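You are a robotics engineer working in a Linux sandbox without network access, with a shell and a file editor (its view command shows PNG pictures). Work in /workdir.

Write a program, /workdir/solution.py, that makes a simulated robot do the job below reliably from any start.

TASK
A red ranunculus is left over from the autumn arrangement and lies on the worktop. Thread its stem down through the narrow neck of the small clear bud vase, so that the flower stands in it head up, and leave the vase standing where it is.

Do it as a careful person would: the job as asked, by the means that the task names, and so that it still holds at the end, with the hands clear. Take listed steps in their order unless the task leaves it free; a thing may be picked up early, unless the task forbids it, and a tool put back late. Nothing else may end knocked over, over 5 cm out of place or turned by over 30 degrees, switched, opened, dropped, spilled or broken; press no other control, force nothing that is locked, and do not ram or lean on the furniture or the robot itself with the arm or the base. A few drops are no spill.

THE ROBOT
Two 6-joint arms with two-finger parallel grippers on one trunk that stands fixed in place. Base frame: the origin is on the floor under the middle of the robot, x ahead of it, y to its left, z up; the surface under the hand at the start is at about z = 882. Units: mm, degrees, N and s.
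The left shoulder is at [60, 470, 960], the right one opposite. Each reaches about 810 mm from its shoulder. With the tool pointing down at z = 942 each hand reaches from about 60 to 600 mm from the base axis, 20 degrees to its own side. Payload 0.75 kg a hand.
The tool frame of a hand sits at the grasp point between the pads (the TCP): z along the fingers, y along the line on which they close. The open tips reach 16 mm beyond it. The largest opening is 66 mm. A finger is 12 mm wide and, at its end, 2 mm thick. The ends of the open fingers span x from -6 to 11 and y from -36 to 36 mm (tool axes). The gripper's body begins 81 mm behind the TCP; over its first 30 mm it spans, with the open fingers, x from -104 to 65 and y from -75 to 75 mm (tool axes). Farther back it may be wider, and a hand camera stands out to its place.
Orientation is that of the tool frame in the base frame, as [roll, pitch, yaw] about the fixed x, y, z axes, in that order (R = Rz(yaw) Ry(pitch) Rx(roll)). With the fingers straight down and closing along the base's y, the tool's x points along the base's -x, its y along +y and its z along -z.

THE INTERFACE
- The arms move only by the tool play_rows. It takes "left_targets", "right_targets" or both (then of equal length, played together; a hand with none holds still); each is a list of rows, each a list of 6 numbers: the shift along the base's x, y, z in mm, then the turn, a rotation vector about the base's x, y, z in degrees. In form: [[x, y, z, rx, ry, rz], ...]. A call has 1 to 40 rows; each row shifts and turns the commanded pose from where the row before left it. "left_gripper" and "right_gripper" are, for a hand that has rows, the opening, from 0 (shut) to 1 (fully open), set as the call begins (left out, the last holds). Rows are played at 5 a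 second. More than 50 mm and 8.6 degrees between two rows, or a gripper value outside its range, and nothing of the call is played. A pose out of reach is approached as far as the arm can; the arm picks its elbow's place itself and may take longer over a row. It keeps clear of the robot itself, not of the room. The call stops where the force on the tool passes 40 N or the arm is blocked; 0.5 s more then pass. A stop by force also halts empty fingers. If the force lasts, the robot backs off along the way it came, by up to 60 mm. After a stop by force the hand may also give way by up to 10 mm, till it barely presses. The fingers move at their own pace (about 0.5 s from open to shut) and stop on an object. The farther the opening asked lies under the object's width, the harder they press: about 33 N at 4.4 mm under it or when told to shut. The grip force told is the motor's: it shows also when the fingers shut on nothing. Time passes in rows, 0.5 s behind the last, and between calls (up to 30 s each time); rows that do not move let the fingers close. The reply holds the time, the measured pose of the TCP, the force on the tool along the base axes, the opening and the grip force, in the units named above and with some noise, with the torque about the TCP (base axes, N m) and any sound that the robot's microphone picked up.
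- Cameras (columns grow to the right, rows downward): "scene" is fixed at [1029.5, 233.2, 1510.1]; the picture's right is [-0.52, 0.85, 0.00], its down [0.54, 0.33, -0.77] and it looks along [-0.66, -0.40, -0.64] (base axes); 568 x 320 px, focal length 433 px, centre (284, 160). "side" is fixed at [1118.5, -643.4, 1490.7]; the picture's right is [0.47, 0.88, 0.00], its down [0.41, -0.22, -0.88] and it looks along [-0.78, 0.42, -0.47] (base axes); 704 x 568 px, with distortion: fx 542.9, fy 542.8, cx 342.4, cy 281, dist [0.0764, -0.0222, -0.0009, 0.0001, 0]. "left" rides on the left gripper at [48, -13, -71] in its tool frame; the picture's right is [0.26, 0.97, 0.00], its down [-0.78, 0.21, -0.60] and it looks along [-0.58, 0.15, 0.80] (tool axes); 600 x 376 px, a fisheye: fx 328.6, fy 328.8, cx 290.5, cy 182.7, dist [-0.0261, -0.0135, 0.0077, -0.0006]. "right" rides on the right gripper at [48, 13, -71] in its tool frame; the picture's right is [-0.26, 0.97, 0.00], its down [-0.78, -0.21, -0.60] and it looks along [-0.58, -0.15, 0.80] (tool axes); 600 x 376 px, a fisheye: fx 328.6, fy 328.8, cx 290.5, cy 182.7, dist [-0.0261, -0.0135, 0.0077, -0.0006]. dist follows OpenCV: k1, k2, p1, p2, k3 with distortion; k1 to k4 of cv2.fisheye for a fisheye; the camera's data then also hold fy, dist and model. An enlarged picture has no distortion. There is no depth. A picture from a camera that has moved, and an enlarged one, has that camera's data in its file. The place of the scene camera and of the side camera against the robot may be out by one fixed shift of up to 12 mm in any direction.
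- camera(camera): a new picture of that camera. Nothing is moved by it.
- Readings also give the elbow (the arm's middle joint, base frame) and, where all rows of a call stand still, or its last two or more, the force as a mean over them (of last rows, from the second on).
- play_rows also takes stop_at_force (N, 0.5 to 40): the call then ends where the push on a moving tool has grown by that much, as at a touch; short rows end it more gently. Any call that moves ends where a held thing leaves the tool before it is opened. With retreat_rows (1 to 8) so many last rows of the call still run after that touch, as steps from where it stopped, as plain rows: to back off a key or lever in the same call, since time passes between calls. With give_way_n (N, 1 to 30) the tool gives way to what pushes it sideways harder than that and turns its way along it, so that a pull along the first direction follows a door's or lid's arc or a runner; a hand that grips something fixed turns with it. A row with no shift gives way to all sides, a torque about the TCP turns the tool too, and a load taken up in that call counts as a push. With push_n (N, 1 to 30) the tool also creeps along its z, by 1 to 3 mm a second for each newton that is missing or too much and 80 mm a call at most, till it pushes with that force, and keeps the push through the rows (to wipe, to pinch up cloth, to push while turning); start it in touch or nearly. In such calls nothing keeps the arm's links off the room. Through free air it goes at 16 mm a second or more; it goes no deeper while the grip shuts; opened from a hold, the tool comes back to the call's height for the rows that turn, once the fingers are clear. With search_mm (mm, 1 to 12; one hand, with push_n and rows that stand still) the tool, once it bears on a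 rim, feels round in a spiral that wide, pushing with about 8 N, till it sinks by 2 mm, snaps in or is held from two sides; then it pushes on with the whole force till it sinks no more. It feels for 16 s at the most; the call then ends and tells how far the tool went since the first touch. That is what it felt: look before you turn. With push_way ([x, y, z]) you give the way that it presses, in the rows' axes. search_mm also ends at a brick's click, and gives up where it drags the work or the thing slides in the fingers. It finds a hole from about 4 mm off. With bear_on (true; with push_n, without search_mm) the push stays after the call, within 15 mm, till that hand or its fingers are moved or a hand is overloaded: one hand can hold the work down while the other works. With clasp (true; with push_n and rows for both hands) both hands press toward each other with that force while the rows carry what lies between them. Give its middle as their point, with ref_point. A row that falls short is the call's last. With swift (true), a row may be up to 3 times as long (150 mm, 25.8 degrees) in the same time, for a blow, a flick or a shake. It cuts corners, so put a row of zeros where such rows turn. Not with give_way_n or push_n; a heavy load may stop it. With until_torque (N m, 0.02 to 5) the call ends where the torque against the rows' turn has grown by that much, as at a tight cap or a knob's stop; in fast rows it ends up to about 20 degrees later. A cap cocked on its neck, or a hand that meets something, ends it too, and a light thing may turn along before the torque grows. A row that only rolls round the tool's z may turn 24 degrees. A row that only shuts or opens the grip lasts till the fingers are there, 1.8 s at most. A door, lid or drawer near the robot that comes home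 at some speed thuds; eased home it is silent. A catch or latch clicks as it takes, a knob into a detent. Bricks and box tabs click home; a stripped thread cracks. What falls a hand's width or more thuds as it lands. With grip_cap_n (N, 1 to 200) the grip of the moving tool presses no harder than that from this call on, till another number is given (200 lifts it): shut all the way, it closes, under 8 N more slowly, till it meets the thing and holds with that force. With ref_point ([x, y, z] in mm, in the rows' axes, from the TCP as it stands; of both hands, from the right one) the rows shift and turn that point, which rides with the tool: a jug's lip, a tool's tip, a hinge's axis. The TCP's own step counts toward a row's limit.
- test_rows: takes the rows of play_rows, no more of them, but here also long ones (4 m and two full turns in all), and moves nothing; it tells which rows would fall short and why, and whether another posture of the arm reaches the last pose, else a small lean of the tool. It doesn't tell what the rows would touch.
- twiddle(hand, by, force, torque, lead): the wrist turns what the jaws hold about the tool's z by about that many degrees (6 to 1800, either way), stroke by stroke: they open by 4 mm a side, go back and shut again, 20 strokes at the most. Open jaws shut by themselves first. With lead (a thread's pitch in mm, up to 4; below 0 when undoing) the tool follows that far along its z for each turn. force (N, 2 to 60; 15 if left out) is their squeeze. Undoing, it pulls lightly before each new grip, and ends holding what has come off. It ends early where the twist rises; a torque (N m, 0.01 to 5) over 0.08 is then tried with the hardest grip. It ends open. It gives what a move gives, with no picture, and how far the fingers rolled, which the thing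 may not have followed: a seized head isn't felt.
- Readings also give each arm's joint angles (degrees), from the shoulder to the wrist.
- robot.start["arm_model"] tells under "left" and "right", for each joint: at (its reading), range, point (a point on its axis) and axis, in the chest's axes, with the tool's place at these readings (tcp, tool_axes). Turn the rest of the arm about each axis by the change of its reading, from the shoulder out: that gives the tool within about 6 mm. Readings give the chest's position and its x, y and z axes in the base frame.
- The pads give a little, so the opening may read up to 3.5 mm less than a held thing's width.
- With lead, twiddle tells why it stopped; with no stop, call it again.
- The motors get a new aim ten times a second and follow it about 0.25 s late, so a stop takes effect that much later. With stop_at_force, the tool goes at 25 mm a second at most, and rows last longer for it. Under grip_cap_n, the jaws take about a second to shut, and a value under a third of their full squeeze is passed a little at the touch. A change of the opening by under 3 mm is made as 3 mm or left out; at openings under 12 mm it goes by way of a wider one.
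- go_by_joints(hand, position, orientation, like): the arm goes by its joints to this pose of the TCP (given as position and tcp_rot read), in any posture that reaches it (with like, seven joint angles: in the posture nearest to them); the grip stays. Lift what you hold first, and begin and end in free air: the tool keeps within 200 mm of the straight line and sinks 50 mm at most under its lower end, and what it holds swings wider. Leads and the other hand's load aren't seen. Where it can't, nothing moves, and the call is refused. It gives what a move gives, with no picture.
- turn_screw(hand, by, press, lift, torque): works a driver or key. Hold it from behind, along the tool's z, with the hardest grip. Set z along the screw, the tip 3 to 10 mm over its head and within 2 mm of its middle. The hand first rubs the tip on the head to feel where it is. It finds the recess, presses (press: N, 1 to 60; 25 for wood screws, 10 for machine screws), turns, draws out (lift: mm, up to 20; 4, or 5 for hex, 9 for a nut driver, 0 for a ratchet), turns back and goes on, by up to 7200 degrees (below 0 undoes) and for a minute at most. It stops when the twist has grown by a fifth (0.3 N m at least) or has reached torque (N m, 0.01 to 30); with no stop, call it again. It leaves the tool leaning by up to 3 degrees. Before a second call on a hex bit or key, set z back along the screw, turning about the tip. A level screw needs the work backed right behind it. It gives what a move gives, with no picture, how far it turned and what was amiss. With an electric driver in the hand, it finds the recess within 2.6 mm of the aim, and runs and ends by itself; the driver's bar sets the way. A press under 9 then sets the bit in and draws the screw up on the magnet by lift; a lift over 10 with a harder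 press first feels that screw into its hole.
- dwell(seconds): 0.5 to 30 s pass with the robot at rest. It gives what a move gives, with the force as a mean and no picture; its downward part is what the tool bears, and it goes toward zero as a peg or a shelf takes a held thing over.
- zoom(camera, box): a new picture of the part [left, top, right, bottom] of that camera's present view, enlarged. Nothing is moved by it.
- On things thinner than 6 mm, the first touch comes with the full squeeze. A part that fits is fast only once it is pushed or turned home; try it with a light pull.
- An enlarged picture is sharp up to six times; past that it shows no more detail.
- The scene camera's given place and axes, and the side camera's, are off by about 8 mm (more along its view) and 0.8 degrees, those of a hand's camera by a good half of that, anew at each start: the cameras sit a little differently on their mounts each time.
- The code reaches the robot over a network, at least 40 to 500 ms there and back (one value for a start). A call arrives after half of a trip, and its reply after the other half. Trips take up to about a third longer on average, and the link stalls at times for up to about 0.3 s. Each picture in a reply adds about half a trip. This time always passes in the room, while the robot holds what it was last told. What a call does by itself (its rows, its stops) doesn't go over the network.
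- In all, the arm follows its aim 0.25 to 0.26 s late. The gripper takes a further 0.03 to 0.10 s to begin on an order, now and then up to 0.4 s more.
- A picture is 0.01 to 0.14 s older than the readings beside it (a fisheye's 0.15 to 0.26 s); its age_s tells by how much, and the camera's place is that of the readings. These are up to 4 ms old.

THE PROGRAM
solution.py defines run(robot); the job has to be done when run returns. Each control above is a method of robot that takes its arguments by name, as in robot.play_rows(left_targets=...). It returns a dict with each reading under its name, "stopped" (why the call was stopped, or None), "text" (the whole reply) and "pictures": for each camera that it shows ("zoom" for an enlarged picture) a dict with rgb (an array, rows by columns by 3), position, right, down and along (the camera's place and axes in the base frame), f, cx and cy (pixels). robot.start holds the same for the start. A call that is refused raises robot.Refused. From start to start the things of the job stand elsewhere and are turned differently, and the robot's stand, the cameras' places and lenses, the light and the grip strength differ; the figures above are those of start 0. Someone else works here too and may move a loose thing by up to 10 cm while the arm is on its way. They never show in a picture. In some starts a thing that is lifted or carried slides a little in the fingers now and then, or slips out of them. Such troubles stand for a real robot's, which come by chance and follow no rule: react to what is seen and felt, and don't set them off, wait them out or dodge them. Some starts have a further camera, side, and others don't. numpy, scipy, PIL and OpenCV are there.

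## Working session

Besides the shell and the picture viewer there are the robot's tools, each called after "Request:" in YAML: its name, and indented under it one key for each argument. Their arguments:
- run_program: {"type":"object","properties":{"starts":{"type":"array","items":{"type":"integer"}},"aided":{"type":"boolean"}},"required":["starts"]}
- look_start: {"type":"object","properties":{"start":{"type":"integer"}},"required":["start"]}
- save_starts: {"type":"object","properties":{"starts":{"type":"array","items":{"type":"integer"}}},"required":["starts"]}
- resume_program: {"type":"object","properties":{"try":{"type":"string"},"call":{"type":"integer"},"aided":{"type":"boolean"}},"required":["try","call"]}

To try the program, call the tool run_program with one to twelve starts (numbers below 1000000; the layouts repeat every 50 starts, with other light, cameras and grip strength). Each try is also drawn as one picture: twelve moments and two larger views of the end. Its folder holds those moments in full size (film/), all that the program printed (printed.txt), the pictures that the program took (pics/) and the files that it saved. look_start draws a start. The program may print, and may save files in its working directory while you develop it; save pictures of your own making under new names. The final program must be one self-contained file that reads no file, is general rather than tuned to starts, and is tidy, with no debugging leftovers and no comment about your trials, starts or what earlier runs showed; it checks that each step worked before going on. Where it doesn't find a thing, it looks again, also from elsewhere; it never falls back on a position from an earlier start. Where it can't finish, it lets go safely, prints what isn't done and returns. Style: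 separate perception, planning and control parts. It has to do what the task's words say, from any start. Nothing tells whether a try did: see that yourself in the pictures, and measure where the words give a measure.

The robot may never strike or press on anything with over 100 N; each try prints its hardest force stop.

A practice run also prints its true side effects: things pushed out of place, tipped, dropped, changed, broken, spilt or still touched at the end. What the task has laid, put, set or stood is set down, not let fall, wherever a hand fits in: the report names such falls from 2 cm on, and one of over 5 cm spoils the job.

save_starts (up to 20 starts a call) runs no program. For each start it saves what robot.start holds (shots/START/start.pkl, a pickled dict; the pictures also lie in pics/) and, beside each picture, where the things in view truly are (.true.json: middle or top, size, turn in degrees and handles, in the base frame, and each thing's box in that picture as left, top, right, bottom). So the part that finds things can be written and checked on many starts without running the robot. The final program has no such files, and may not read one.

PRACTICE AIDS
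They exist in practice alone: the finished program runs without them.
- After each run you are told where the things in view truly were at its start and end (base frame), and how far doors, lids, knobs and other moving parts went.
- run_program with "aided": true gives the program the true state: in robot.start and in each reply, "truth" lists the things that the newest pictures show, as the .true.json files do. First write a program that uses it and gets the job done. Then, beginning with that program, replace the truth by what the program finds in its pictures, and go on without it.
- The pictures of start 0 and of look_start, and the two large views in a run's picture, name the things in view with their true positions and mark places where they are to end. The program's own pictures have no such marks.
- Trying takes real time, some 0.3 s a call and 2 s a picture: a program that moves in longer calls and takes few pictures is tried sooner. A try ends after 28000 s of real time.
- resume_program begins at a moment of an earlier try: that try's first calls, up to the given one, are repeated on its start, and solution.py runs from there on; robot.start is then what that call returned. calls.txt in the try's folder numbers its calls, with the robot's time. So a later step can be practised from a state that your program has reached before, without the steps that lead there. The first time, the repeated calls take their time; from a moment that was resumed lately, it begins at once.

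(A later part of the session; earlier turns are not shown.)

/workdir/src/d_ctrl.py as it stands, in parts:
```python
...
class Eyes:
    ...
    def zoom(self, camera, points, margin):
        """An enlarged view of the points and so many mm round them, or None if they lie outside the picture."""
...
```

```bash
cd /workdir; cat src/e_job.py
```

```text
class Rig:
    """Both hands and all cameras, with the chart of what they have seen."""

    def __init__(self, robot):
        machine = Machine(robot)
        self.hands = {name: Hand(machine, name) for name in ("right", "left")}
        self.eyes = Eyes(machine, self.hands)
        self.chart = Chart()

    def other(self, hand):
        return self.hands["left" if hand.name == "right" else "right"]

    def room_for(self, hand):
        other = self.other(hand)
        return self.chart.room.plus(other.arm.balls(other.q))

    def holds(self, hand):
        """Whether the hand has the stem, which is too thin to tell by the opening."""
        if not hand.shut:
            return False
        green = between_pads(self.eyes.look(hand.name), hand.pose)
        print(f" pads {green} width {hand.width}", end="")  # DBG
        return green >= 4

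    def go_to_any(self, hand, poses):
        """Travel to the first of the poses to which there is a clear way."""
        room = self.room_for(hand)
        for pose in poses:
            if hand.way_to(room, pose) is not None:
                hand.travel(room, pose)
                return True
        return False

    def park(self, *hands):
        away = [hand for hand in hands if norm(hand.pose.p - parking_pose(hand.arm).p) > 20]
        for hand in [hand for hand in away if not self.go_to_any(hand, [parking_pose(hand.arm)])]:
            hand.travel(self.room_for(hand), parking_pose(hand.arm))

    def survey(self, wanted):
        """Look for things with the fixed cameras; returns the names of those seen."""
        fresh = set()
        for camera in self.eyes.fixed:
            if camera not in self.chart.shifts or not fresh.issuperset(wanted):
                seen = self.eyes.scan(camera, wanted)
                self.chart.enter(camera, seen, fresh)
                fresh.update(seen)
        return fresh

    def search(self, wanted):
        """Survey, and look from above with the hands' cameras for what the fixed ones do not show."""
        fresh = self.survey(wanted)
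        for hand in self.hands.values():
            if fresh.issuperset(wanted):
                break
            hand.grip(66.0)
            for pose in plan_lookouts(self.room_for(hand), hand.arm, hand.mount):
                if not fresh.issuperset(wanted) and self.go_to_any(hand, [pose]):
                    seen = self.eyes.scan(hand.name, wanted)
                    self.chart.enter(None, seen, fresh)
                    fresh.update(seen)
            self.park(hand)
        return fresh


class Gauge:
    """Measures an upright stem against the vase, with the fixed cameras and the free hand's."""

    def __init__(self, rig, holder, postures=()):
        self.rig, self.holder, self.postures = rig, holder, list(postures)
        self.watcher = rig.other(holder)
        self.fixes = {}                     # per camera that has found the vase: its place from there, its turn
        self.views = []                     # the latest views that show the vase

    def trace(self, camera, expected, top, slack):
        chart, fix = self.rig.chart, self.fixes.get(camera)
        mouth = chart.vase + VASE_HEIGHT * UP
        if fix:
            offset = self.rig.eyes.place(camera) + (VASE_HEIGHT * UP - fix.p) @ fix.R - mouth
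        else:
            offset = -chart.shifts.get(camera, np.zeros(3))
        within = 26 if fix or camera in chart.shifts else 66
        points = np.array([chart.vase, mouth, expected.at(top), expected.at(top + 25)])
        view = self.rig.eyes.zoom(camera, points + offset, max(within, slack) + 22)
        if view is None:
            return None
        guess = view.with_pose(Pose(chart.vase + fix.p, fix.R @ view.pose.R)) if fix else view.aimed(mouth + offset, mouth)
        aligned, whole, rim = align_on_vase(guess, chart.vase, within, shift_only=bool(fix))
        trace = None
        if whole > 0.4 and fix or whole > 0.33 and rim > 0.3:
            if rim > 0.5:
                self.fixes[camera] = Pose(aligned.pose.p - chart.vase, aligned.pose.R @ view.pose.R.T)
            self.views.append(aligned)
            trace = trace_stem(aligned, expected, top, slack)
        print(f"  {camera} {whole:.2f} {rim:.2f} {trace and len(trace.pixels)}", end="")  # DBG
        return trace

    def traces(self, expected, top, slack):
        """The stem in the fixed cameras, and in the free hand's if that is out to watch."""
        self.views = []
        watching = norm(self.watcher.pose.p - parking_pose(self.watcher.arm).p) > 20
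        cameras = self.rig.eyes.fixed + [self.watcher.name] * int(watching)
        return [trace for trace in (self.trace(camera, expected, top, slack) for camera in cameras) if trace]

    def fit(self, traces, expected, top):
        stem, _ = fit_stem(traces, expected)
        stem, miss = fit_stem([trace_stem(trace.view, stem, top, 9) or trace for trace in traces], stem)
        print(f" miss {miss:.1f} spread {self.spread(traces):.2f}", end="")  # DBG
        return stem if miss < 2.5 else None

    def spread(self, traces):
        return spread([trace.view.pose.p for trace in traces], self.rig.chart.vase)

    def move_watcher(self, eyes_known, eyes_tried):
        vantages = plan_vantages(self.rig.chart.room, self.watcher.arm, self.watcher.mount, self.holder.arm,
                                 [self.holder.q] + self.postures, eyes_known, eyes_tried)
        self.watcher.grip(66.0)
        self.fixes.pop(self.watcher.name, None)
        return self.rig.go_to_any(self.watcher, vantages[:5])

    def glance(self, expected, top):
        """The stem as far as the cameras tell from where they stand, or None."""
        traces = self.traces(expected, top, 15)
        if self.spread(traces) < 0.14:
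            traces = sorted(traces, key=lambda trace: len(trace.pixels))[-1:]
        return self.fit(traces, expected, top) if traces else None

    def measure(self, expected, top, slack=36):
        """The stem from its cut end up to the length top, as seen from two sides, or None if it does not show."""
        traces = self.traces(expected, top, slack)
        tried = [view.pose.p for view in self.views if view.on_hand]
        for moves in range(4):
            if self.spread(traces) > (0.14 if tried else 0.3):
                stem = self.fit(traces, expected, top)
                if stem:
                    return stem
                traces = traces[-1:]
            if moves == 3 or not self.move_watcher([trace.view.pose.p for trace in traces], tried):
                return None
            tried.append(self.rig.eyes.place(self.watcher.name))
            trace = self.trace(self.watcher.name, expected, top, slack)
            traces += [trace] if trace else []


# ======================================================================================
# The job
# ======================================================================================

THINGS = ("flower", "vase", "caddy")


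class BadHold(Trouble):
    """The flower has to be put back and taken anew."""


class Picking:
    """Takes the flower from the worktop with one hand, and lays it down again."""

    def __init__(self, rig, grasp, move):
        self.rig, self.chart, self.grasp, self.move = rig, rig.chart, grasp, move
        self.hand = rig.hands[grasp.arm.name]
        self.sag = 0.0                      # how much higher the hand reads than it is

    @property
    def flower(self):
        return self.chart.things["flower"]

    def look_down(self, within):
        """The flower as the hand's own camera sees it."""
        view = self.rig.eyes.look(self.hand.name)
        stem, clearness = flower_near(view.with_pose(view.pose.shifted(-self.sag * UP)), self.flower, within)
        print(f"  under {clearness:.2f} {(stem.p - self.flower.p).round(1)[:2]} {stem.lying.round(1)[2:]}", end="")  # DBG
        if clearness < 0.35:
            raise Trouble("the flower is not where it was")
        return stem

    def approach(self):
        """Bring the open fingers close over the flower, and the chart in line with what their camera sees."""
        room = self.rig.room_for(self.hand)
        self.hand.grip(66.0)
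        self.hand.travel(room, plan_hover(room, self.grasp, self.flower))
        before = dict(self.chart.things)
        fresh = self.rig.survey(THINGS)
        if any(norm(self.chart.things[name].p - thing.p) > 20 for name, thing in before.items()):
            raise Trouble("something has been moved")
        for within in (78, 36, 24, 24):
            stem = self.look_down(within)
            error = stem.p - self.flower.p
            if "flower" in fresh or norm(error) < 35:
                self.chart.shift(error)
            self.chart.things["flower"] = stem
            room, planned = self.rig.room_for(self.hand), self.grasp
            self.grasp = planned.adapted(room, stem, self.move)
            print(f" {self.grasp.lean}/{self.grasp.roll} m{self.grasp.margin(room, stem):.0f}", end="")  # DBG
            if self.grasp.margin(room, stem) < -3:
                raise Trouble("the flower is harder to reach than it seemed")
            if within < 78 and norm(error) < 12 and self.grasp == planned:
                return
            self.hand.move(self.grasp.pose(stem, 55), 14)

    def take(self):
        """Grip the stem and lift it. Returns the flower in the tool frame."""
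        hand = self.hand
        self.approach()
        hand.grip(PICK_OPENING, 2)
        for spare in (16, 8, 8):
            pose = self.grasp.pose(self.flower).shifted(self.sag * UP)
            self.sag += hand.feel(pose, pose.R[:, 2], spare)
            self.chart.things["flower"] = self.look_down(18)
            along, across, _ = hand.pose.to_local(self.flower.at(HOLD_AT) + self.sag * UP)
            print(f" along {along:.1f} across {across:.1f} sag {self.sag:.1f}")  # DBG
            if abs(along) < 4.5 and abs(across) < 5:
                break
        if abs(along) > 9 or abs(across) > 9:
            raise Trouble("the fingers do not come down round the bare stem")
        held = self.flower.shifted(self.sag * UP - across * hand.pose.R[:, 1]).seen_from(hand.pose)
        hand.grip(0, 6, grip_cap_n=20)
        if hand.width > 9:
            hand.grip(PICK_OPENING, 3)
            raise Trouble("the fingers have caught more than the bare stem")
        hand.move(hand.pose.shifted(30 * UP - 15 * hand.pose.R[:, 2]), 10)
        return held

    def lay_down(self, held, move):
        """Set the held flower down so much away from where it lay."""
        place = self.flower.moved(move)
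        pose = laying_pose(held, self.grasp.pose(place).R, place).shifted(self.sag * UP)
        self.hand.travel(self.rig.room_for(self.hand), pose.shifted(35 * UP), held, 16)
        self.hand.feel(pose, -UP, 12)
        self.hand.grip(PICK_OPENING, 3)
        self.hand.move(self.hand.pose.shifted(way_back(self.hand.pose)))


class Threading:
    """Feeds the held flower down the neck of the vase and lets it go."""

    def __init__(self, rig, hand, held):
        self.rig, self.chart, self.hand, self.held = rig, rig.chart, hand, held
        self.taken_at = holding_place(held)
        self.azimuths = self.margins = self.gauge = None
        self.inside = False

    @property
    def stem(self):
        return self.held.carried_by(self.hand.pose)

    @property
    def depth(self):
        return TABLE_Z + VASE_HEIGHT - self.stem.nodes[0, 2]

    @property
    def off(self):
        return off_middle(self.stem, self.chart.vase)

    @property
    def bare(self):
        """How much of the stem is sure to lie under the fingers."""
        return min(holding_place(self.held), self.taken_at)

    def plan(self, now=None):
        self.azimuths, self.margins = plan_threading(self.chart.room, self.hand.arm, self.held, now)
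        print(f"  threading {self.margins.round()} {np.degrees(self.azimuths).round()}")  # DBG
        if self.margins[:-1].min() < -6:
            raise BadHold("the vase cannot be reached with this hold")

    def pose_at(self, depth):
        return threading_poses(self.held, self.chart.vase, depth, np.interp(depth, THREAD_DEPTHS, self.azimuths))

    def go(self, depth, pace):
        self.hand.move(self.pose_at(depth), pace)
        self.hand.settle(self.pose_at(depth), self.held.at(max(depth - 20, 0)))

    def take_in(self, stem):
        """Shift the chart so that the measured stem passes between the pads."""
        pose = self.hand.pose
        pads = pose.to_world(self.held.at(holding_place(self.held)) * [0, 0, 1])
        shift = (pads - stem.at(stem.place_at_height(pads[2]))) * [1, 1, 0]
        self.chart.shift(shift)
        self.held = stem.shifted(shift).seen_from(pose)
        print(f" | shift {shift.round()[:2]} depth {self.depth:.0f} off {self.off:.1f} hold {holding_place(self.held):.0f}")  # DBG

    def sight(self, slack=36):
        stem = self.gauge.measure(self.stem, self.bare - 12, slack)
        if stem is None:
            raise Trouble("the cameras do not show stem and vase well enough")
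        self.take_in(stem)

    def present(self):
        """Stand the flower over the vase, wherever that is by the time it gets there."""
        for arrived in range(3):
            if not self.rig.holds(self.hand):
                raise Trouble("the flower is not in the fingers")
            before = self.chart.vase
            self.rig.survey(("vase", "caddy"))
            if arrived and norm(self.chart.vase - before) < 15:
                break
            self.plan()
            self.hand.travel(self.rig.room_for(self.hand), self.pose_at(THREAD_DEPTHS[0]), self.held, 20)
        self.gauge = Gauge(self.rig, self.hand, [self.hand.arm.inverse(self.pose_at(THREAD_DEPTHS[-2]))[0]])

    def aim(self):
        """Bring the cut end close over the middle of the mouth."""
        for count in range(8):
            self.sight(36 if count else 66)
            if self.bare < LEAST_HOLD:
                raise BadHold("the stem has slid too far in the fingers")
            self.plan(self.hand.q)
            swing = norm(rotvec(self.pose_at(self.depth).R @ self.hand.pose.R.T))
            if self.off < (3.0 if count < 5 else 4.5) and self.depth > -16 and swing < np.radians(8):
                return
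            if self.depth > -12 and self.off > 5:
                self.hand.move(self.hand.pose.shifted((self.depth + 18) * UP), 8)
            if swing > np.radians(25):
                self.rig.park(self.gauge.watcher)
                self.hand.travel(self.rig.room_for(self.hand), self.pose_at(THREAD_DEPTHS[0]), self.held, 20)
                self.gauge = Gauge(self.rig, self.hand, [self.hand.arm.inverse(self.pose_at(THREAD_DEPTHS[-2]))[0]])
            else:
                self.go(-9 if self.off < 25 else -20, 8)
        raise Trouble("the stem does not come to rest over the mouth")

    def feed(self):
        """Lower the stem until the fingers are just over the rim, correcting its course on the way."""
        self.go(THREAD_DEPTHS[1], 5)
        self.sight()
        if self.off > 8 or self.depth < 4:
            raise Trouble("the stem does not show inside the neck")
        self.inside = True
        for depth in THREAD_DEPTHS[2:-1]:
            self.go(min(depth, self.bare - RIM_GAP), 5)
            stem = self.gauge.glance(self.stem, self.bare - 12)
            if stem and off_middle(stem, self.chart.vase) < 8:
                self.take_in(stem)
        if self.margins[-1] > 4:
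            self.go(self.bare - RIM_GAP, 5)

    def withdraw(self):
        """Take the stem back up the way it came, if it is down by the vase."""
        if self.gauge is not None:
            aside = (self.hand.pose.p - self.pose_at(self.depth).p) * [1, 1, 0]
            for depth in THREAD_DEPTHS[THREAD_DEPTHS < self.depth - 5][::-1]:
                self.hand.move(self.pose_at(depth).shifted(aside), 6)
        self.gauge, self.inside = None, False

    def release(self):
        """Open by degrees, so that the flower sinks between the fingers, and draw them away."""
        for opening in RELEASE_OPENINGS:
            self.hand.grip(opening, 2)
        self.hand.move(self.hand.pose.shifted(way_back(self.hand.pose)), 8)


class Job:
    """Tries until the flower stands in the vase, each time from what it finds."""

    ATTEMPTS = 12

    def __init__(self, robot):
        self.rig = Rig(robot)
        self.chart = self.rig.chart
        self.hands = list(self.rig.hands.values())
        self.picking = None
        self.threading = None               # while a hand has the flower
        self.last_holder = None             # once the stem may have been left in the neck

    def stands(self, gauge):
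        """Whether the flower stands head up with its stem through the neck."""
        stem = gauge.measure(standing_stem(self.chart.vase), LEAVES_FROM - 10)
        if stem is None:
            return False
        print(f" | final end {(stem.nodes[0] - self.chart.vase).round(1)} off {off_middle(stem, self.chart.vase):.1f} head {[int(shows_head(view, stem)) for view in gauge.views]}")  # DBG
        return (off_middle(stem, self.chart.vase) < 10 and stem.nodes[0, 2] < TABLE_Z + 70
                and any(shows_head(view, stem) for view in gauge.views))

    def fetch(self):
        """Find the flower and pick it up, or only move it to where it can be taken better."""
        missing = {"flower", "vase"} - self.rig.search(THINGS)
        if missing:
            raise Trouble(f"found no {' and no '.join(sorted(missing))} on the worktop")
        grasp, move = plan_pick(self.chart.room, [hand.arm for hand in self.hands], self.chart.things["flower"])
        if grasp is None:
            raise Trouble("neither hand can take the flower where it lies")
        print(f"plan {grasp.arm.name} {grasp.lean} {grasp.roll} {move}")  # DBG
        self.picking = Picking(self.rig, grasp, move)
        self.threading = Threading(self.rig, self.picking.hand, self.picking.take())
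        if move is not None:
            if not self.rig.holds(self.picking.hand):
                raise Trouble("the flower is not in the fingers")
            self.lay_down(move)

    def lay_down(self, move):
        self.picking.lay_down(self.threading.held, move)
        self.threading = None

    def thread(self):
        """Stand the held flower in the vase; returns whether it shows there."""
        threading = self.threading
        threading.present()
        threading.aim()
        self.last_holder = threading.hand
        threading.feed()
        self.threading = None
        threading.release()
        self.rig.park(threading.hand)
        threading.gauge.postures = []
        return self.stands(threading.gauge)

    def attempt(self):
        if self.threading is None:
            self.rig.park(*self.hands)
            if self.last_holder and "vase" in self.rig.search(["vase"]):
                if self.stands(Gauge(self.rig, self.last_holder)):
                    return True
                self.rig.park(*self.hands)
            self.fetch()
        return self.threading is not None and self.thread()

    def recover(self, put_back):
        """Get the hands clear after trouble; a flower that is still held stays so, unless it is to be put back."""
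        threading = self.threading
        if threading and self.rig.holds(threading.hand):
            if threading.inside and threading.depth > THREAD_DEPTHS[2] + 10:
                self.threading = None
                threading.release()
                return
            threading.withdraw()
            self.rig.park(self.rig.other(threading.hand))
            if put_back:
                self.lay_down(plan_put_back(self.rig.room_for(threading.hand), self.picking.grasp, self.picking.flower))
            return
        self.threading = None
        for hand in self.hands:
            if hand.shut or hand.pose.p[2] < TABLE_Z + VASE_HEIGHT + 60:
                level = hand.pose.R[2, 2] > -0.7
                hand.grip(max(hand.width, RELEASE_OPENINGS[-1] if level else PICK_OPENING), 3)
                hand.move(hand.pose.shifted(way_back(hand.pose)), 8)

    def wind_up(self, unsettled):
        """End with the flower let go and both hands clear."""
        for _ in range(3):
            try:
                if unsettled:
                    self.recover(put_back=True)
                self.rig.park(*self.hands)
                return
            except Trouble as trouble:
                print(f"Could not get the hands clear: {trouble}.")
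                unsettled = True

    def run(self):
        trouble, stands = None, False
        for count in range(self.ATTEMPTS):
            try:
                if trouble:
                    self.recover(put_back=isinstance(trouble, BadHold) or count % 3 == 0)
                trouble = None
                stands = self.attempt()
            except Trouble as new:
                trouble = new
                print(f"Starting over: {trouble}.")
            if stands:
                break
        self.wind_up(unsettled=trouble is not None)
        print("The flower stands in the vase." if stands else "Not done: the flower does not show standing in the vase.")


def run(robot):
    Job(robot).run()


_run = run  # DBG
def run(robot):  # DBG
    import sys, contextlib  # DBG
    with open("log.txt", "w") as f, contextlib.redirect_stdout(f):  # DBG
        _run(robot)  # DBG
    print([l.strip()[l.find("Starting") if "Starting" in l else -60:][:110] for l in open("log.txt") if any(k in l for k in ("Starting", "Not done", "stands", "plan", "Could"))])  # DBG
```

```bash
cd /workdir; cat src/b_see.py
```

```text
# ======================================================================================
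# Perception
# ======================================================================================

class View:
    """A picture with its camera."""

    def __init__(self, picture, on_hand=False):
        self.rgb = np.asarray(picture["rgb"], np.float32)
        self.on_hand = on_hand
        axes = np.stack([picture["right"], picture["down"], picture["along"]], 1)
        self.pose = Pose(np.array(picture["position"], float), Rotation.from_matrix(axes).as_matrix())
        self.f = np.array([picture["f"], picture.get("fy", picture["f"])], float)
        self.centre = np.array([picture["cx"], picture["cy"]], float)
        self.size = np.array(self.rgb.shape[1::-1])
        self.fisheye = picture.get("model") == "fisheye"
        dist = np.array(picture.get("dist", np.zeros(5)), float)
        self.radial = np.r_[dist[3::-1] if self.fisheye else dist[[4, 1, 0]], 1.0]

    def with_pose(self, pose):
        other = copy.copy(self)
        other.pose = pose
        return other

    def aimed(self, seen, wanted):
        """The view with its camera turned such that what showed at one point shows at another."""
        return self.with_pose(Pose(self.pose.p, turn_between(seen - self.pose.p, wanted - self.pose.p) @ self.pose.R))

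    def project(self, points):
        local = (points - self.pose.p) @ self.pose.R
        off_axis = np.maximum(norm(local[..., :2]), 1e-9)
        angle = np.minimum(np.arctan2(off_axis, local[..., 2]), 1.4 if self.fisheye else 1.0)
        r = angle if self.fisheye else np.tan(angle)
        return self.centre + self.f * local[..., :2] * (r * np.polyval(self.radial, r * r) / off_axis)[..., None]

    def rays(self, pixels):
        flat = (pixels - self.centre) / self.f
        r = seen = np.maximum(norm(flat), 1e-9)
        for _ in range(5):
            r = seen / np.polyval(self.radial, r * r)
        angle = r if self.fisheye else np.arctan(r)
        local = np.concatenate([flat * (np.sin(angle) / seen)[..., None], np.cos(angle)[..., None]], -1)
        return local @ self.pose.R.T

    def on_level(self, pixels, z):
        rays = self.rays(pixels)
        return self.pose.p + rays * ((z - self.pose.p[2]) / np.minimum(rays[..., 2], -1e-3))[..., None]

    def shows(self, points, border=0.0):
        pixels = self.project(points)
        return ((pixels >= border) & (pixels <= self.size - 1 - border)).all(-1)

    def scale(self, point):
        """Pixels to a millimetre at a point."""
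        return self.f[0] / norm(point - self.pose.p)

    def sample(self, image, points):
        return sample(image, self.project(points))

    @cached_property
    def balanced(self):
        """The colours with the cast of the bright, unclipped surfaces taken out."""
        pixels = self.rgb[::4, ::4].reshape(-1, 3)
        pixels = pixels[(pixels.max(1) < 250) & (pixels.min(1) > 0.6 * pixels.max(1))]
        if len(pixels) < 100:
            return self.rgb
        white = np.median(pixels[pixels.sum(1) >= np.median(pixels.sum(1))], axis=0)
        return self.rgb * np.clip(white.mean() / np.maximum(white, 1), 0.8, 1.25).astype(np.float32)

    @cached_property
    def green(self):
        r, g, b = np.moveaxis(cv2.GaussianBlur(self.balanced, (0, 0), 0.7), -1, 0)
        return np.clip(np.minimum(g - b, 2.5 * (g - r) + 0.08 * g) / (g + 20) / 0.25, 0, 1)

    @cached_property
    def red(self):
        r, g, b = np.moveaxis(cv2.GaussianBlur(self.balanced, (0, 0), 0.7), -1, 0)
        return np.clip(((r - 1.3 * np.maximum(g, b) - 2 * np.maximum(g - b, 0)) / (r + 15) - 0.1) / 0.2, 0, 1)

    @cached_property
    def light(self):
        grey = cv2.GaussianBlur(self.rgb.mean(-1), (0, 0), 1.5)
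        return np.clip((grey / np.percentile(grey, 95) - 0.25) / 0.15, 0, 1).astype(np.float32)

    def edges(self, blur):
        """Edges and thin lines of either contrast, as their doubled angle weighted by clearness."""
        grey = np.log(cv2.GaussianBlur(self.rgb.mean(-1), (0, 0), max(0.6, 0.4 * blur)) + 25)
        dx, dy = (cv2.Scharr(grey, cv2.CV_32F, *order) / 32 for order in ((1, 0), (0, 1)))
        xx, yy, xy = (cv2.GaussianBlur(a, (0, 0), blur) for a in (dx * dx, dy * dy, dx * dy))
        floor = 5 * np.median(xx + yy) + 2e-5
        return np.dstack([xx - yy, 2 * xy]) / (xx + yy + floor)[..., None]

    def outline(self, points, tangents):
        """Pixels of model edge points, and the doubled angles that edges() has along such edges."""
        pixels = self.project(points)
        x, y = np.moveaxis(unit(self.project(points + 0.2 * tangents) - pixels + 1e-9), -1, 0)
        return pixels, np.stack([y * y - x * x, -2 * x * y], -1)


def sample(image, pixels):
    """Bilinear values of an image, zero outside of it."""
    flat = np.asarray(pixels, np.float32).reshape(-1, 2)
    padded = np.pad(flat, ((0, -len(flat) % 1000), (0, 0))).reshape(-1, 1000, 2)
    values = cv2.remap(image, padded, None, cv2.INTER_LINEAR, borderMode=cv2.BORDER_CONSTANT)
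    return values.reshape((-1,) + image.shape[2:])[:len(flat)].reshape(pixels.shape[:-1] + image.shape[2:])


def edge_match(edges, pixels, angles, weights):
    return ((sample(edges, pixels) * angles).sum(-1) * weights).sum(-1)


def climb(score, start, steps, rounds=4):
    """Maximise a score over a stack of parameter rows, on grids that shrink round the best."""
    best, steps = np.array(start, float), np.array(steps, float)
    for _ in range(rounds):
        trials = best + grid(*[step * np.arange(-2, 3) if step else [0.0] for step in steps])
        values = score(trials)
        best, steps = trials[values.argmax()], steps / 2
    return best, values.max()


def peaks(places, scores, apart, count):
    """The best places that lie at least so far apart."""
    scores = scores.copy()
    for _ in range(count):
        place = places[scores.argmax()]
        scores[norm(places - place) < apart] = -1
        yield place


def in_batches(score, trials):
    return np.concatenate([score(trials[k:k + 2000]) for k in range(0, len(trials), 2000)])


def worktop_grid(view, step, height):
    """Places on the worktop where something at that height would show in the view."""
    feet = grid(np.arange(*WORKTOP_X, step), np.arange(*WORKTOP_Y, step), [TABLE_Z])
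    return feet[view.shows(feet + height * UP, -0.05 * view.size[0])]


# ----- the vase -----

RIM_POINTS = 36


def vase_edges(feet, eye):
    """Edge points of vases standing at the feet as seen from the eye: points, tangents, weights."""
    feet = np.asarray(feet, float)[..., None, :]
    to_eye = eye - feet
    facing = np.arctan2(to_eye[..., 1], to_eye[..., 0])

    def ring(angles, radius, height):
        outward = np.stack([np.cos(facing + angles), np.sin(facing + angles), 0 * (facing + angles)], -1)
        return feet + np.asarray(radius)[..., None] * outward + np.asarray(height)[..., None] * UP, outward

    parts = []
    rim = np.arange(RIM_POINTS) * 2 * np.pi / RIM_POINTS
    for angles, radius, height, weight in ((rim, np.resize(RIM_RADII, RIM_POINTS), VASE_HEIGHT - 1, 0.8),
                                           (np.arange(28) * np.pi / 14, VASE_RADIUS - 3, VASE_FLOOR - 1.5, 0.7),
                                           (np.linspace(-1.2, 1.2, 10), VASE_RADIUS - 1.5, 1.0, 0.7)):
        points, outward = ring(angles, radius, height)
        parts.append((points, np.cross(UP, outward), np.full(points.shape[:-1], weight)))
    heights = np.arange(14.0, 143, 5)
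    radius = np.interp(heights, *VASE_OUTLINE.T) - 1
    slope = (np.interp(heights + 3, *VASE_OUTLINE.T) - np.interp(heights - 3, *VASE_OUTLINE.T)) / 6
    cosine = (radius + slope * (to_eye[..., 2] - heights)) / norm(to_eye[..., :2])
    for side in (1, -1):
        points, outward = ring(side * np.arccos(np.clip(cosine, -1, 1)), radius, heights)
        parts.append((points, unit(np.cross(outward - slope[:, None] * UP, eye - points)), 1.0 * (np.abs(cosine) < 0.9)))
    points, tangents, weights = zip(*parts)
    weights = np.concatenate(weights, -1)
    return np.concatenate(points, -2), np.concatenate(tangents, -2), weights / weights.sum(-1, keepdims=True)


def vase_scores(view, edges, feet):
    points, tangents, weights = vase_edges(feet, view.pose.p)
    return edge_match(edges, *view.outline(points, tangents), weights)


def align_on_vase(view, foot, within, shift_only=False):
    """Find the vase so many mm about its expected place in an enlarged view.

    Returns the view with its camera moved such that the vase at the foot lies where the picture
    shows it, and how well the whole vase and its rim alone match there. With shift_only, the
    camera's roll and distance are taken as known.
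    """
    mouth = foot + (VASE_HEIGHT - 1) * UP
    scale, pivot = view.scale(mouth), view.project(mouth)
    points, tangents, weights = vase_edges(foot, view.pose.p)
    pixels, angles = view.outline(points, tangents)

    def match(edges, trials, part=slice(None)):
        roll = np.exp(1j * trials[:, 2:3])
        placed = ((pixels[part] - pivot) @ [1, 1j]) * roll * trials[:, 3:] + ((pivot + trials[:, :2]) @ [1, 1j])[:, None]
        turned = (angles[part] @ [1, 1j]) * roll ** 2
        return edge_match(edges, np.dstack([placed.real, placed.imag]), np.dstack([turned.real, turned.imag]), weights[part])

    coarse, fine = view.edges(1.5 * scale), view.edges(max(0.7 * scale, 0.8))
    shifts = np.arange(-within, within + 1, 2.0) * scale
    rolls = np.radians([-5, -2.5, 0, 2.5, 5]) if view.on_hand and not shift_only else [0.0]
    trials = grid(shifts, shifts, rolls, [1.0])
    best = trials[match(coarse, trials).argmax()]
    loose = [0, 0] if shift_only else [0.015 if view.on_hand else 0.005, 0.012]
    best, whole = climb(lambda t: match(fine, t), best, [scale, scale, *loose])
    rim = slice(RIM_POINTS)
    on_rim, at_rim = climb(lambda t: match(fine, t, rim) / weights[rim].sum(), best, [0.5 * scale, 0.5 * scale, 0, 0], 3)
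    if at_rim > 0.5:
        best = on_rim
    seen = view.rays(pivot + best[:2])
    wanted = unit(mouth - view.pose.p)
    R = about(wanted, -best[2]) @ turn_between(seen, wanted) @ view.pose.R
    return view.with_pose(Pose(mouth + (view.pose.p - mouth) / best[3], R)), whole, at_rim


def vase_candidates(view, count=3):
    """The places where a view most looks like the vase, as (foot, score), the best first."""
    feet = worktop_grid(view, 6.0, VASE_HEIGHT / 2)
    if not len(feet):
        return []
    scale = np.median(view.scale(feet))
    coarse, fine = view.edges(max(2.0 * scale, 0.9)), view.edges(max(scale, 0.6))
    scores = in_batches(lambda trials: vase_scores(view, coarse, trials), feet)
    found = [climb(lambda trials: vase_scores(view, fine, trials), foot, [2, 2, 5], 3)
             for foot in peaks(feet, scores, 35, 3 * count)]
    found.sort(key=lambda f: -f[1])
    return [(view.on_level(view.project(foot), TABLE_Z), score) for foot, score in found[:count]]


# ----- the caddy -----

CADDY_RINGS = np.array([[201.0, 93, 107, 40], [188, 93, 109, 36], [0, 76, 86, 36]])     # z, half sides, corner


def caddy_edges(places, eye):
    """Edge points of caddies at places (x, y, yaw) as seen from the eye: points, tangents, weights."""
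    frames = caddy_pose(places)
    eye = frames.to_local(eye[None])
    taper, parts = 0.09, []
    for k, (height, a, b, r) in enumerate(CADDY_RINGS):
        along = np.array([-0.75, -0.25, 0.25, 0.75])
        corners = np.radians(grid([0, 90, 180, 270], [22, 68]).sum(1))
        angles = np.r_[np.repeat(np.radians([0, 90, 180, 270]), 4), corners]
        outward = np.stack([np.cos(angles), np.sin(angles), 0 * angles], -1)
        side = np.where(np.abs(outward) < 0.01, np.resize(along, len(angles))[:, None], np.sign(outward))
        points = side * [a - r, b - r, 0] + r * outward + height * UP
        seen = (k == 0) | (((eye - points) * (outward - (k == 2) * taper * UP)).sum(-1) > 0)
        parts.append((points + 0 * eye, np.cross(UP, outward) + 0 * eye, 1.0 * seen))
    t = np.linspace(0.1, 0.9, 6)[:, None]
    facing = np.arctan2(eye[..., 1], eye[..., 0])
    for sign in (1, -1):
        angle = facing + sign * np.arccos(np.clip((95 + taper * (eye[..., 2] - 90)) / norm(eye[..., :2]), -1, 1))
        outward = np.stack([np.cos(angle), np.sin(angle), 0 * angle], -1)
        low, high = (np.sign(outward) * [a - r, b - r, 0] + (r - inset) * outward + height * UP
                     for (height, a, b, r), inset in ((CADDY_RINGS[2], 0), (CADDY_RINGS[1], 4)))
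        points = low + t * (high - low)
        parts.append((points, unit(high - low) + 0 * t, np.ones(points.shape[:-1])))
    reach, half, z0, z1 = 130.0, 113.0, 162.0, 154.0
    for a, b in (([0, -half, z0], [-reach, -half, z1]), ([0, half, z0], [-reach, half, z1]),
                 ([-reach, -half, z1], [-reach, half, z1])):
        points = a + t * np.subtract(b, a) + 0 * eye
        seen = (eye[..., 1] * points[..., 1] > half * 60) | (eye[..., 0] < -reach) & (points[..., 0] < -reach + 1)
        parts.append((points, unit(np.subtract(b, a)) + 0 * points, 1.0 * seen))
    points, tangents, weights = zip(*parts)
    return (frames.to_world(np.concatenate(points, -2)), np.concatenate(tangents, -2) @ np.swapaxes(frames.R, -1, -2),
            np.concatenate(weights, -1))


def caddy_pose(places):
    return Pose(places * [1, 1, 0] + TABLE_Z * UP, about(UP, places[..., 2]))


def caddy_scores(view, edges, places):
    """How well caddies at the places match a view, by their edges and their plain, light lid."""
    points, tangents, weights = caddy_edges(places, view.pose.p)
    weights = weights * view.shows(points)
    match = edge_match(edges, *view.outline(points, tangents), weights) / (weights.sum(-1) + 25)
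    lid = caddy_pose(places).to_world(grid(np.linspace(-66, 66, 4), np.linspace(-78, 78, 4), [CADDY_HEIGHT]))
    plain = view.sample(view.light, lid) * (norm(view.sample(edges, lid)) < 0.45)
    return match * plain.sum(-1) / np.maximum(view.shows(lid).sum(-1), 4)


def find_caddy(view):
    """The caddy's pose, or None, and how well it matches."""
    feet = worktop_grid(view, 14.0, CADDY_HEIGHT / 2)
    if not len(feet):
        return None, 0.0
    scale = np.median(view.scale(feet))
    coarse, fine = view.edges(5.0 * scale), view.edges(2.5 * scale)
    places = np.vstack([feet * [1, 1, 0] + [0, 0, yaw] for yaw in np.radians([-20, 0, 20])])
    scores = in_batches(lambda trials: caddy_scores(view, coarse, trials), places)
    found = [climb(lambda trials: caddy_scores(view, fine, trials), place, [6, 6, 0.08], 3)
             for place in peaks(places, scores, 30, 6)]
    place, score = max(found, key=lambda f: f[1])
    return caddy_pose(place), score


# ----- the flower -----

def red_blobs(view):
    """Centres and areas, in pixels, of the red patches of a view."""
    mask = cv2.morphologyEx((view.red > 0.5).astype(np.uint8), cv2.MORPH_CLOSE, np.ones((5, 5), np.uint8))
    _, _, stats, centres = cv2.connectedComponentsWithStats(mask)
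    return centres[1:], stats[1:, cv2.CC_STAT_AREA]


def heads_on_worktop(view):
    """Where flower heads may lie, the likeliest first."""
    centres, areas = red_blobs(view)
    if not len(centres):
        return []
    places = view.on_level(centres, TABLE_Z + HEAD_RADIUS)
    share = areas / (np.pi * (HEAD_RADIUS * view.scale(places)) ** 2)
    inside = box_distance(places[:, :2], *np.array([WORKTOP_X, WORKTOP_Y]).T) < 0
    return [places[k] for k in np.argsort(np.abs(np.log(share / 0.6))) if inside[k] and 0.1 < share[k] < 2.5]


def lying_scores(view, green, red, trials):
    """How well flowers lying at rows of (x, y, heading, bow) match a view, and how well their bare stem does."""
    stems = Stem(np.moveaxis(lying_nodes(*trials.T), 1, 0)[:, :, None])

    def beside(s, distances):
        points = stems.at(s)
        across = unit(np.cross(stems.tangent(s), points - view.pose.p))
        return np.max([view.sample(green, points + d * across) for d in distances], axis=0), view.shows(points)

    bare = np.arange(25.0, 112, 6)
    on_stem, shown = beside(bare, [0])
    line = (on_stem - beside(bare, [-6, 6])[0]).sum(-1) / np.maximum(shown.sum(-1), 9)
    upper = LEAVES_FROM + np.arange(-22.0, 23, 4)
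    leafy, shown = beside(upper, [-10, -6, 6, 10])
    leaves = (np.sign(upper - LEAVES_FROM) * (leafy - 0.35) * shown).mean(-1)
    ahead = stems.tangent(STEM_LENGTH)
    petals = grid([6, 13, 19], [-12, 0, 12], [5])
    around = np.vstack([grid([-8, 36], [-14, 0, 14], [0]), grid([13], [-34, 34], [0])])
    inside, outside = (view.sample(red, stems.nodes[2] + p[:, :1] * ahead + p[:, 1:2] * np.cross(UP, ahead) + p[:, 2:] * UP)
                       for p in (petals, around))
    return line + leaves + 0.4 * (inside.mean(-1) - outside.mean(-1)), line


def best_lying(view, trials):
    """The lying flower that matches best, starting from the trials, and how clearly its stem shows (0 to 1)."""
    scale = view.scale(np.r_[trials[:, :2].mean(0), TABLE_Z])
    red = cv2.GaussianBlur(view.red, (0, 0), 3 * scale)
    coarse, fine = (cv2.GaussianBlur(view.green, (0, 0), blur * scale) for blur in (2.0, 0.8))
    best = trials[in_batches(lambda t: lying_scores(view, coarse, red, t)[0], trials).argmax()]
    best, _ = climb(lambda t: lying_scores(view, coarse, red, t)[0], best, [3, 3, 0.03, 3], 2)
    best, _ = climb(lambda t: lying_scores(view, fine, red, t)[0], best, [2, 2, 0.02, 1.5], 3)
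    return Stem(lying_nodes(*best)), lying_scores(view, fine, red, best[None])[1][0]


def flower_by_head(view, head):
    """The flower that lies with its head about there, turned any way."""
    trials = grid([-6, 0, 6], [-6, 0, 6], np.radians(np.arange(0, 360, 2.5)), [-13, 0, 13])
    trials[:, :2] += head[:2] - HEAD_MIDDLE * np.stack([np.cos(trials[:, 2]), np.sin(trials[:, 2])], 1)
    return best_lying(view, trials)


def flower_near(view, stem, within):
    """The flower that lies within so many mm of the given one, turned much the same way."""
    x, y, heading, bow = stem.lying
    shifts = grid(np.arange(-within, within + 1, 6.0), np.arange(-within, within + 1, 3.0))
    shifts = shifts @ about(UP, heading)[:2, :2].T
    turns = grid(np.radians([-8, -4, 0, 4, 8]), [bow])
    return best_lying(view, np.array([[x + dx, y + dy, heading + by, b] for dx, dy in shifts for by, b in turns]))


@dataclass
class Trace:
    """An upright stem in one view: pixels along its middle, and the pixel of its end."""
    view: View
    pixels: np.ndarray
    end: np.ndarray


def trace_stem(view, stem, top, within):
    """Follow the stem, up to the length top, within so many mm of where it is expected. None if it does not show."""
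    step = 0.5
    s, t = np.arange(-50.0, top), np.arange(-2 * within, 2 * within, step)
    line = stem.at(s)
    across = unit(np.cross(stem.tangent(s), line - view.pose.p))
    strip = ndimage.gaussian_filter(view.sample(view.green, line[:, None] + t[:, None] * across[:, None]), (1, 1.6))
    ridge = np.maximum(strip - np.maximum(np.roll(strip, 11, 1), np.roll(strip, -11, 1)), 0)
    u = s / top
    shapes = np.stack([1 - u, u, 4 * u * (1 - u)])
    trials = grid(np.arange(-within, within + 1, 1.5), np.arange(-within, within + 1, 1.5), [-5, 0, 5])
    rows = np.flatnonzero(s > 0)[::2]

    def columns(offsets, spare=0):
        return np.clip(np.round((offsets - t[0]) / step).astype(int), spare, len(t) - 1 - spare)

    def along(paths):
        return np.minimum(ridge[rows, columns(paths @ shapes[:, rows])], 0.5).sum(-1)

    best, _ = climb(along, trials[along(trials).argmax()], [1, 1, 1.5], 2)
    window = columns(best @ shapes, 6)[:, None] + np.arange(-6, 7)
    values = np.take_along_axis(ridge, window, 1)
    strength = values[:, 2:-2].max(1)
    level = np.percentile(strength[s > 0], 70)
    first = np.cumsum((strength - 0.3 * level)[::-1])[::-1].argmax()
    good = (np.arange(len(s)) > first + 2) & (strength > 0.5 * level)
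    if level < 0.12 or good.sum() < 25:
        return None
    weights = np.maximum(values - 0.5 * strength[:, None], 0)[good]
    middles = (t[window[good]] * weights).sum(1) / weights.sum(1)
    return Trace(view, view.project(line[good] + middles[:, None] * across[good]),
                 view.project(line[first] + (best @ shapes)[first] * across[first]))


def off_stem(view, stem, pixels):
    """For each pixel the place along the stem that its ray passes, and the signed distance at which it does."""
    rays = view.rays(pixels)
    s = np.full(len(rays), STEM_LENGTH / 3)
    for _ in range(4):
        tangent, offset = stem.tangent(s), stem.at(s) - view.pose.p
        crossed = np.cross(tangent, rays)
        s = np.clip(s - (np.cross(offset, rays) * crossed).sum(-1) / (crossed ** 2).sum(-1), -80, STEM_LENGTH + 40)
    return s, (offset * unit(crossed)).sum(-1)


def fit_stem(traces, expected):
    """The stem that passes through the traces, and by how many mm it misses the worst of them."""
    def misses(stem):
        return [off_stem(trace.view, stem, trace.pixels[::3])[1] for trace in traces]

    def residuals(flat):
        stem = Stem(flat.reshape(3, 3))
        chord = stem.nodes[2] - stem.nodes[0]
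        return np.concatenate([0.5 * np.concatenate(misses(stem)),
                               [norm(chord) - norm(expected.nodes[2] - expected.nodes[0]), stem.bow @ unit(chord),
                                (stem.nodes[1] - expected.nodes[1]) @ unit(chord)],
                               (stem.bow - expected.bow) / 3, (stem.nodes - expected.nodes).ravel() / 60])

    stem = Stem(least_squares(residuals, expected.nodes.ravel(), loss="soft_l1", max_nfev=30).x.reshape(3, 3))
    ends = np.sort([off_stem(trace.view, stem, trace.end[None])[0][0] for trace in traces])
    slide = ends[ends < ends[0] + 6].mean()             # a partly hidden stem only ever seems shorter
    return (Stem(stem.at(slide + np.linspace(0, STEM_LENGTH, 3))),
            max(np.median(np.abs(miss)) for miss in misses(stem)))


def between_pads(view, tool):
    """How much green a hand's own camera sees against its shut fingertips (mm of their length)."""
    points = grid([5.0], np.arange(-8.0, 8.1, 0.5), np.arange(-14.0, 13))
    green = view.sample(view.green, tool.to_world(points)).reshape(-1, 27)
    return (ndimage.uniform_filter1d(green, 3, axis=0).max(0) > 0.45).sum()


def shows_head(view, stem):
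    """Whether the red head shows at the top of that stem."""
    centres, areas = red_blobs(view)
    scale = view.scale(stem.head)
    near = norm(centres - view.project(stem.head)) < 1.3 * HEAD_RADIUS * scale
    return areas[near].sum() > 0.2 * np.pi * (HEAD_RADIUS * scale) ** 2


# ----- what is known -----

class Chart:
    """Where flower, vase and caddy are. Each camera sees all of them off by much the same shift
    along the worktop, which the things that it shares with the other cameras tell."""

    def __init__(self):
        self.things = {}
        self.shifts = {}

    @property
    def room(self):
        known = "vase" in self.things and "caddy" in self.things
        return Room(self.vase, self.things.get("caddy"), floor=TABLE_Z if known else TABLE_Z + CADDY_HEIGHT)

    @property
    def vase(self):
        return self.things["vase"].p if "vase" in self.things else None

    def enter(self, camera, seen, fresh):
        """Take in what a camera sees (camera None: a hand's), but for the things just seen by a better one."""
        shift = self.shifts.get(camera)
        if shift is None:
            shared = [self.things[name].p - seen[name].p for name in seen if name in fresh]
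            shift = np.mean(shared, axis=0) * [1, 1, 0] if shared else np.zeros(3)
            if camera and (shared or not self.things and seen):
                self.shifts[camera] = shift
        self.things.update({name: thing.shifted(shift) for name, thing in seen.items() if name not in fresh})

    def shift(self, by):
        """Move the whole chart, to make it agree with where a hand has found itself."""
        by = by * [1, 1, 0]
        self.things = {name: thing.shifted(by) for name, thing in self.things.items()}
        self.shifts = {camera: shift + by for camera, shift in self.shifts.items()}
```

```bash
cd /workdir; head -c 3500 runs/018_start12/log.txt; echo; grep -n "" runs/018_start12/calls.txt | sed -n 1,110p | cut -c1-170
```

```text
 scene F0.73 V?0.47>0.67/0.85 V0.67[343  68] C0.33[460 242]
 side F0.00 V0.68[338 106] C0.58[476 278]
plan right 0 0 None
 scene F0.76 V?0.47>0.68/0.85 V0.68[343  68] C0.32[468 242]
  under 0.89 [-9.4 17.1] [ 2.4 16. ] 0/0 m27  under 0.93 [  1.7 -10. ] [ 2.5 15.2] 0/0 m31 feel [16.5 11.7  4.2  4.1  3.8] F16  under 0.79 [ 2.4 -2.7] [ 2.5 16.4] along -3.2 across 0.2 sag 3.8
 pads 18 width 1.1 V?0.47>0.67/0.85 V0.67[343  68] C0.32[468 242]
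  threading [72. 70. 57. 44. 38.] [30. 30. 30. 30. 30.]
 pads 18 width 1.1 V?0.47>0.68/0.87 V0.68[343  68] C0.32[468 242]
  scene 0.60 0.86 83  side 0.81 0.84 59 miss 0.1 spread 0.38 | shift [ 19. -10.] depth -36 off 13.3 hold 95
  threading [72. 69. 48. 38. 36.] [35. 35. 35. 35. 35.]
  scene 0.65 0.84 79  side 0.73 0.52 32 miss 0.2 spread 0.38 | shift [-0.  1.] depth -16 off 0.5 hold 93
  threading [72. 67. 47. 38. 35.] [35. 35. 35. 35. 35.]
  scene 0.64 0.78 80  side 0.56 0.26 30 miss 0.2 spread 0.38 | shift [ 0. -0.] depth 19 off 1.4 hold 97
  scene 0.67 0.81 76  side 0.59 0.37 31 miss 0.2 spread 0.38 | shift [ 1. -3.] depth 41 off 3.6 hold 95
  scene 0.65 0.74 74  side 0.53 0.31 28 miss 0.2 spread 0.38 | shift [-2. -1.] depth 71 off 1.4 hold 99
  scene 0.20 0.17 None  side 0.15 0.19 None  left 0.34 0.20 None  left 0.27 0.25 None  left 0.23 0.08 None V?0.29>0.24/0.07 V?0.28>0.23/0.07 V?0.26>0.26/0.06 V?0.38>0.30/0.35 V?0.35>0.31/0.29 V?0.34>0.30/0.32 V?0.34>0.30/0.36 V?0.34>0.39/0.34 V?0.32>0.24/0.31 V?0.28>0.20/0.28 V?0.27>0.23/0.12 V?0.26>0.21/0.22 V?0.40>0.39/0.12 V?0.34>0.23/-0.02 V?0.29>0.28/0.29 scene F0.67 V?0.22>0.16/0.13 C0.32[460 242]
 V?0.29>0.25/0.06 V?0.28>0.24/0.07 V?0.26>0.27/-0.10 C0.57[476 278]
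 right F0.39 V?0.32>0.28/0.31 V?0.31>0.33/0.32 V?0.31>0.20/0.23 C0.25[456 288]
 right F0.31 V?0.34>0.39/0.32 V?0.33>0.27/0.36 V?0.30>0.26/0.32 C0.20[322  45]
 V?0.30>0.32/0.15 V?0.27>0.21/0.23 V?0.26>0.32/0.35 C0.27[385 356]
 left F0.92 V?0.35>0.22/0.02 V?0.34>0.33/0.18 V?0.28>0.30/0.43 C0.35[482 236]
Starting over: found no vase on the worktop.
 V?0.24>0.17/0.12 V?0.29>0.24/0.07 V?0.28>0.26/0.07 V?0.27>0.26/0.07 V?0.42>0.31/0.32 V?0.42>0.31/0.32 V?0.40>0.30/0.34 V?0.34>0.39/0.34 V?0.30>0.25/0.32 V?0.30>0.29/0.35 V?0.29>0.22/0.30 V?0.29>0.24/0.13 V?0.27>0.25/0.35 V?0.37>0.38/0.11 V?0.33>0.25/0.04 V?0.30>0.28/0.30 scene F0.67 V?0.23>0.16/0.13 C0.33[460 242]
 V?0.28>0.25/0.06 V?0.28>0.23/0.07 V?0.26>0.28/0.06 C0.58[477 279]
 right F0.32 V?0.38>0.30/0.32 V?0.37>0.30/0.32 V?0.36>0.32/0.33 C0.25[454 291]
 right F0.30 V?0.35>0.40/0.33 V?0.34>0.26/0.32 V?0.30>0.26/0.34 C0.20[322  44]
 V?0.30>0.22/0.29 V?0.28>0.23/0.14 V?0.28>0.24/0.32 C0.30[404 352]
 left F0.92 V?0.42>0.36/0.11 V?0.35>0.25/0.06 V?0.28>0.26/0.30 C0.36[480 238]
Starting over: found no vase on the worktop.
 V?0.23>0.18/0.14 V?0.28>0.24/0.07 V?0.28>0.23/0.07 V?0.25>0.27/-0.09 V?0.37>0.30/0.29 V?0.37>0.30/0.34 V?0.30>0.19/0.06 V?0.36>0.39/0.32 V?0.31>0.25/0.31 V?0.27>0.24/0.33 V?0.30>0.21/0.28 V?0.29>0.32/0.38 V?0.28>0.31/0.09 V?0.37>0.35/0.13 V?0.35>0.25/0.03 V?0.28>0.26/0.28 scene F0.67 V?0.25>0.18/0.12 V?0.23>0.19/0.13 C0.32[460 242]
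 V?0.29>0.26/0.06 V?0.28>0.26/0.06 V?0.26>0.27/0.07 C0.58[476 278]
 right F0.51 V?0.40>0.30/0.31 V?0.40>0.30/0.32 V?0.38>0.31/0.27 C0.26[454 291]
 right F0.31 V?0.35>0.39/0.32 V?0.35>0.31/0.39 V?0.32>0.25/0.31 C0.21[321  48]
 V?0.31>0.23/0.30 V?0.28>0.23/0.38 V?0.28>0.23/0.36 C0.28[424 345]
 left F0.83 V?0.36>0.35/0.12 V?0.35>0.24/-0.01 V?0.27>0.32/0.44 C0.36[482 240]
Starting over: found no vase on the wor
1:1 1.1 s go_by_joints
2:2 7.3 s play_rows
3:3 8.5 s go_by_joints
4:4 12.1 s play_rows
5:5 12.6 s zoom
6:6 13.6 s zoom
7:7 14.5 s zoom
8:8 15.2 s zoom
9:9 17.8 s play_rows
10:10 23.4 s play_rows
11:11 23.7 s zoom
12:12 24.9 s zoom
13:13 25.8 s camera
14:14 29.9 s play_rows
15:15 30.2 s camera
16:16 32.0 s play_rows
17:17 34.4 s play_rows
18:18 35.9 s play_rows
19:19 38.8 s play_rows
20:20 40.1 s play_rows
21:21 41.4 s play_rows
22:22 42.6 s play_rows
23:23 43.0 s camera
24:24 46.1 s play_rows
25:25 49.0 s play_rows
26:26 49.4 s camera
27:27 50.0 s zoom
28:28 50.9 s zoom
29:29 60.4 s play_rows
30:30 65.9 s play_rows
31:31 66.3 s camera
32:32 66.8 s zoom
33:33 67.7 s zoom
34:34 68.6 s zoom
35:35 69.2 s zoom
36:36 72.1 s play_rows
37:37 73.5 s play_rows
38:38 74.8 s play_rows
39:39 76.2 s play_rows
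40:40 76.6 s zoom
41:41 77.2 s zoom
42:42 80.2 s play_rows
43:43 80.5 s zoom
44:44 81.0 s zoom
45:45 83.5 s play_rows
46:46 85.1 s play_rows
47:47 85.5 s zoom
48:48 86.0 s zoom
49:49 89.4 s play_rows
50:50 90.6 s play_rows
51:51 91.9 s play_rows
52:52 92.2 s zoom
53:53 92.8 s zoom
54:54 95.2 s play_rows
55:55 96.7 s play_rows
56:56 98.1 s play_rows
57:57 99.4 s play_rows
58:58 100.8 s play_rows
59:59 103.9 s play_rows
60:60 112.7 s play_rows
61:61 113.0 s zoom
62:62 113.5 s zoom
63:63 115.3 s play_rows
64:64 121.1 s play_rows
65:65 121.5 s zoom
66:66 123.4 s play_rows
67:67 130.4 s play_rows
68:68 130.8 s zoom
69:69 132.7 s play_rows
70:70 136.8 s play_rows
71:71 137.1 s zoom
72:72 141.9 s play_rows
73:73 142.2 s zoom
74:74 143.2 s zoom
75:75 144.4 s zoom
76:76 145.0 s zoom
77:77 145.6 s zoom
78:78 147.1 s play_rows
79:79 153.4 s play_rows
80:80 153.8 s camera
81:81 154.8 s zoom
82:82 155.4 s zoom
83:83 156.0 s zoom
84:84 158.4 s play_rows
85:85 158.7 s camera
86:86 159.7 s zoom
87:87 160.3 s zoom
88:88 160.8 s zoom
89:89 167.6 s play_rows
90:90 168.6 s play_rows
91:91 175.6 s play_rows
92:92 175.9 s camera
93:93 176.9 s zoom
94:94 177.6 s zoom
95:95 178.2 s zoom
96:96 186.8 s play_rows
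97:97 187.2 s camera
98:98 188.3 s zoom
99:99 188.8 s zoom
100:100 189.4 s zoom
101:101 193.8 s play_rows
102:102 194.1 s zoom
103:103 195.1 s zoom
104:104 196.0 s zoom
105:105 197.1 s zoom
106:106 197.7 s zoom
107:107 198.2 s zoom
108:108 199.8 s play_rows
109:109 206.2 s play_rows
110:110 206.7 s camera
```

```bash
cd /workdir; cat > solution.py <<'EOF'
import numpy as np
def run(robot):
    r = robot.camera(camera="side")
    for t in r.get("truth", []):
        if any(k in str(t.get("name")) for k in ("vase","ranun")): print(t)
    robot.zoom(camera="scene", box=[100,20,400,260])
    print({k: robot.start[k] for k in ("right_position","right_tcp_rot","right_width","right_joint angles","right_contact_force")})
EOF
```

```text
(no output)
```

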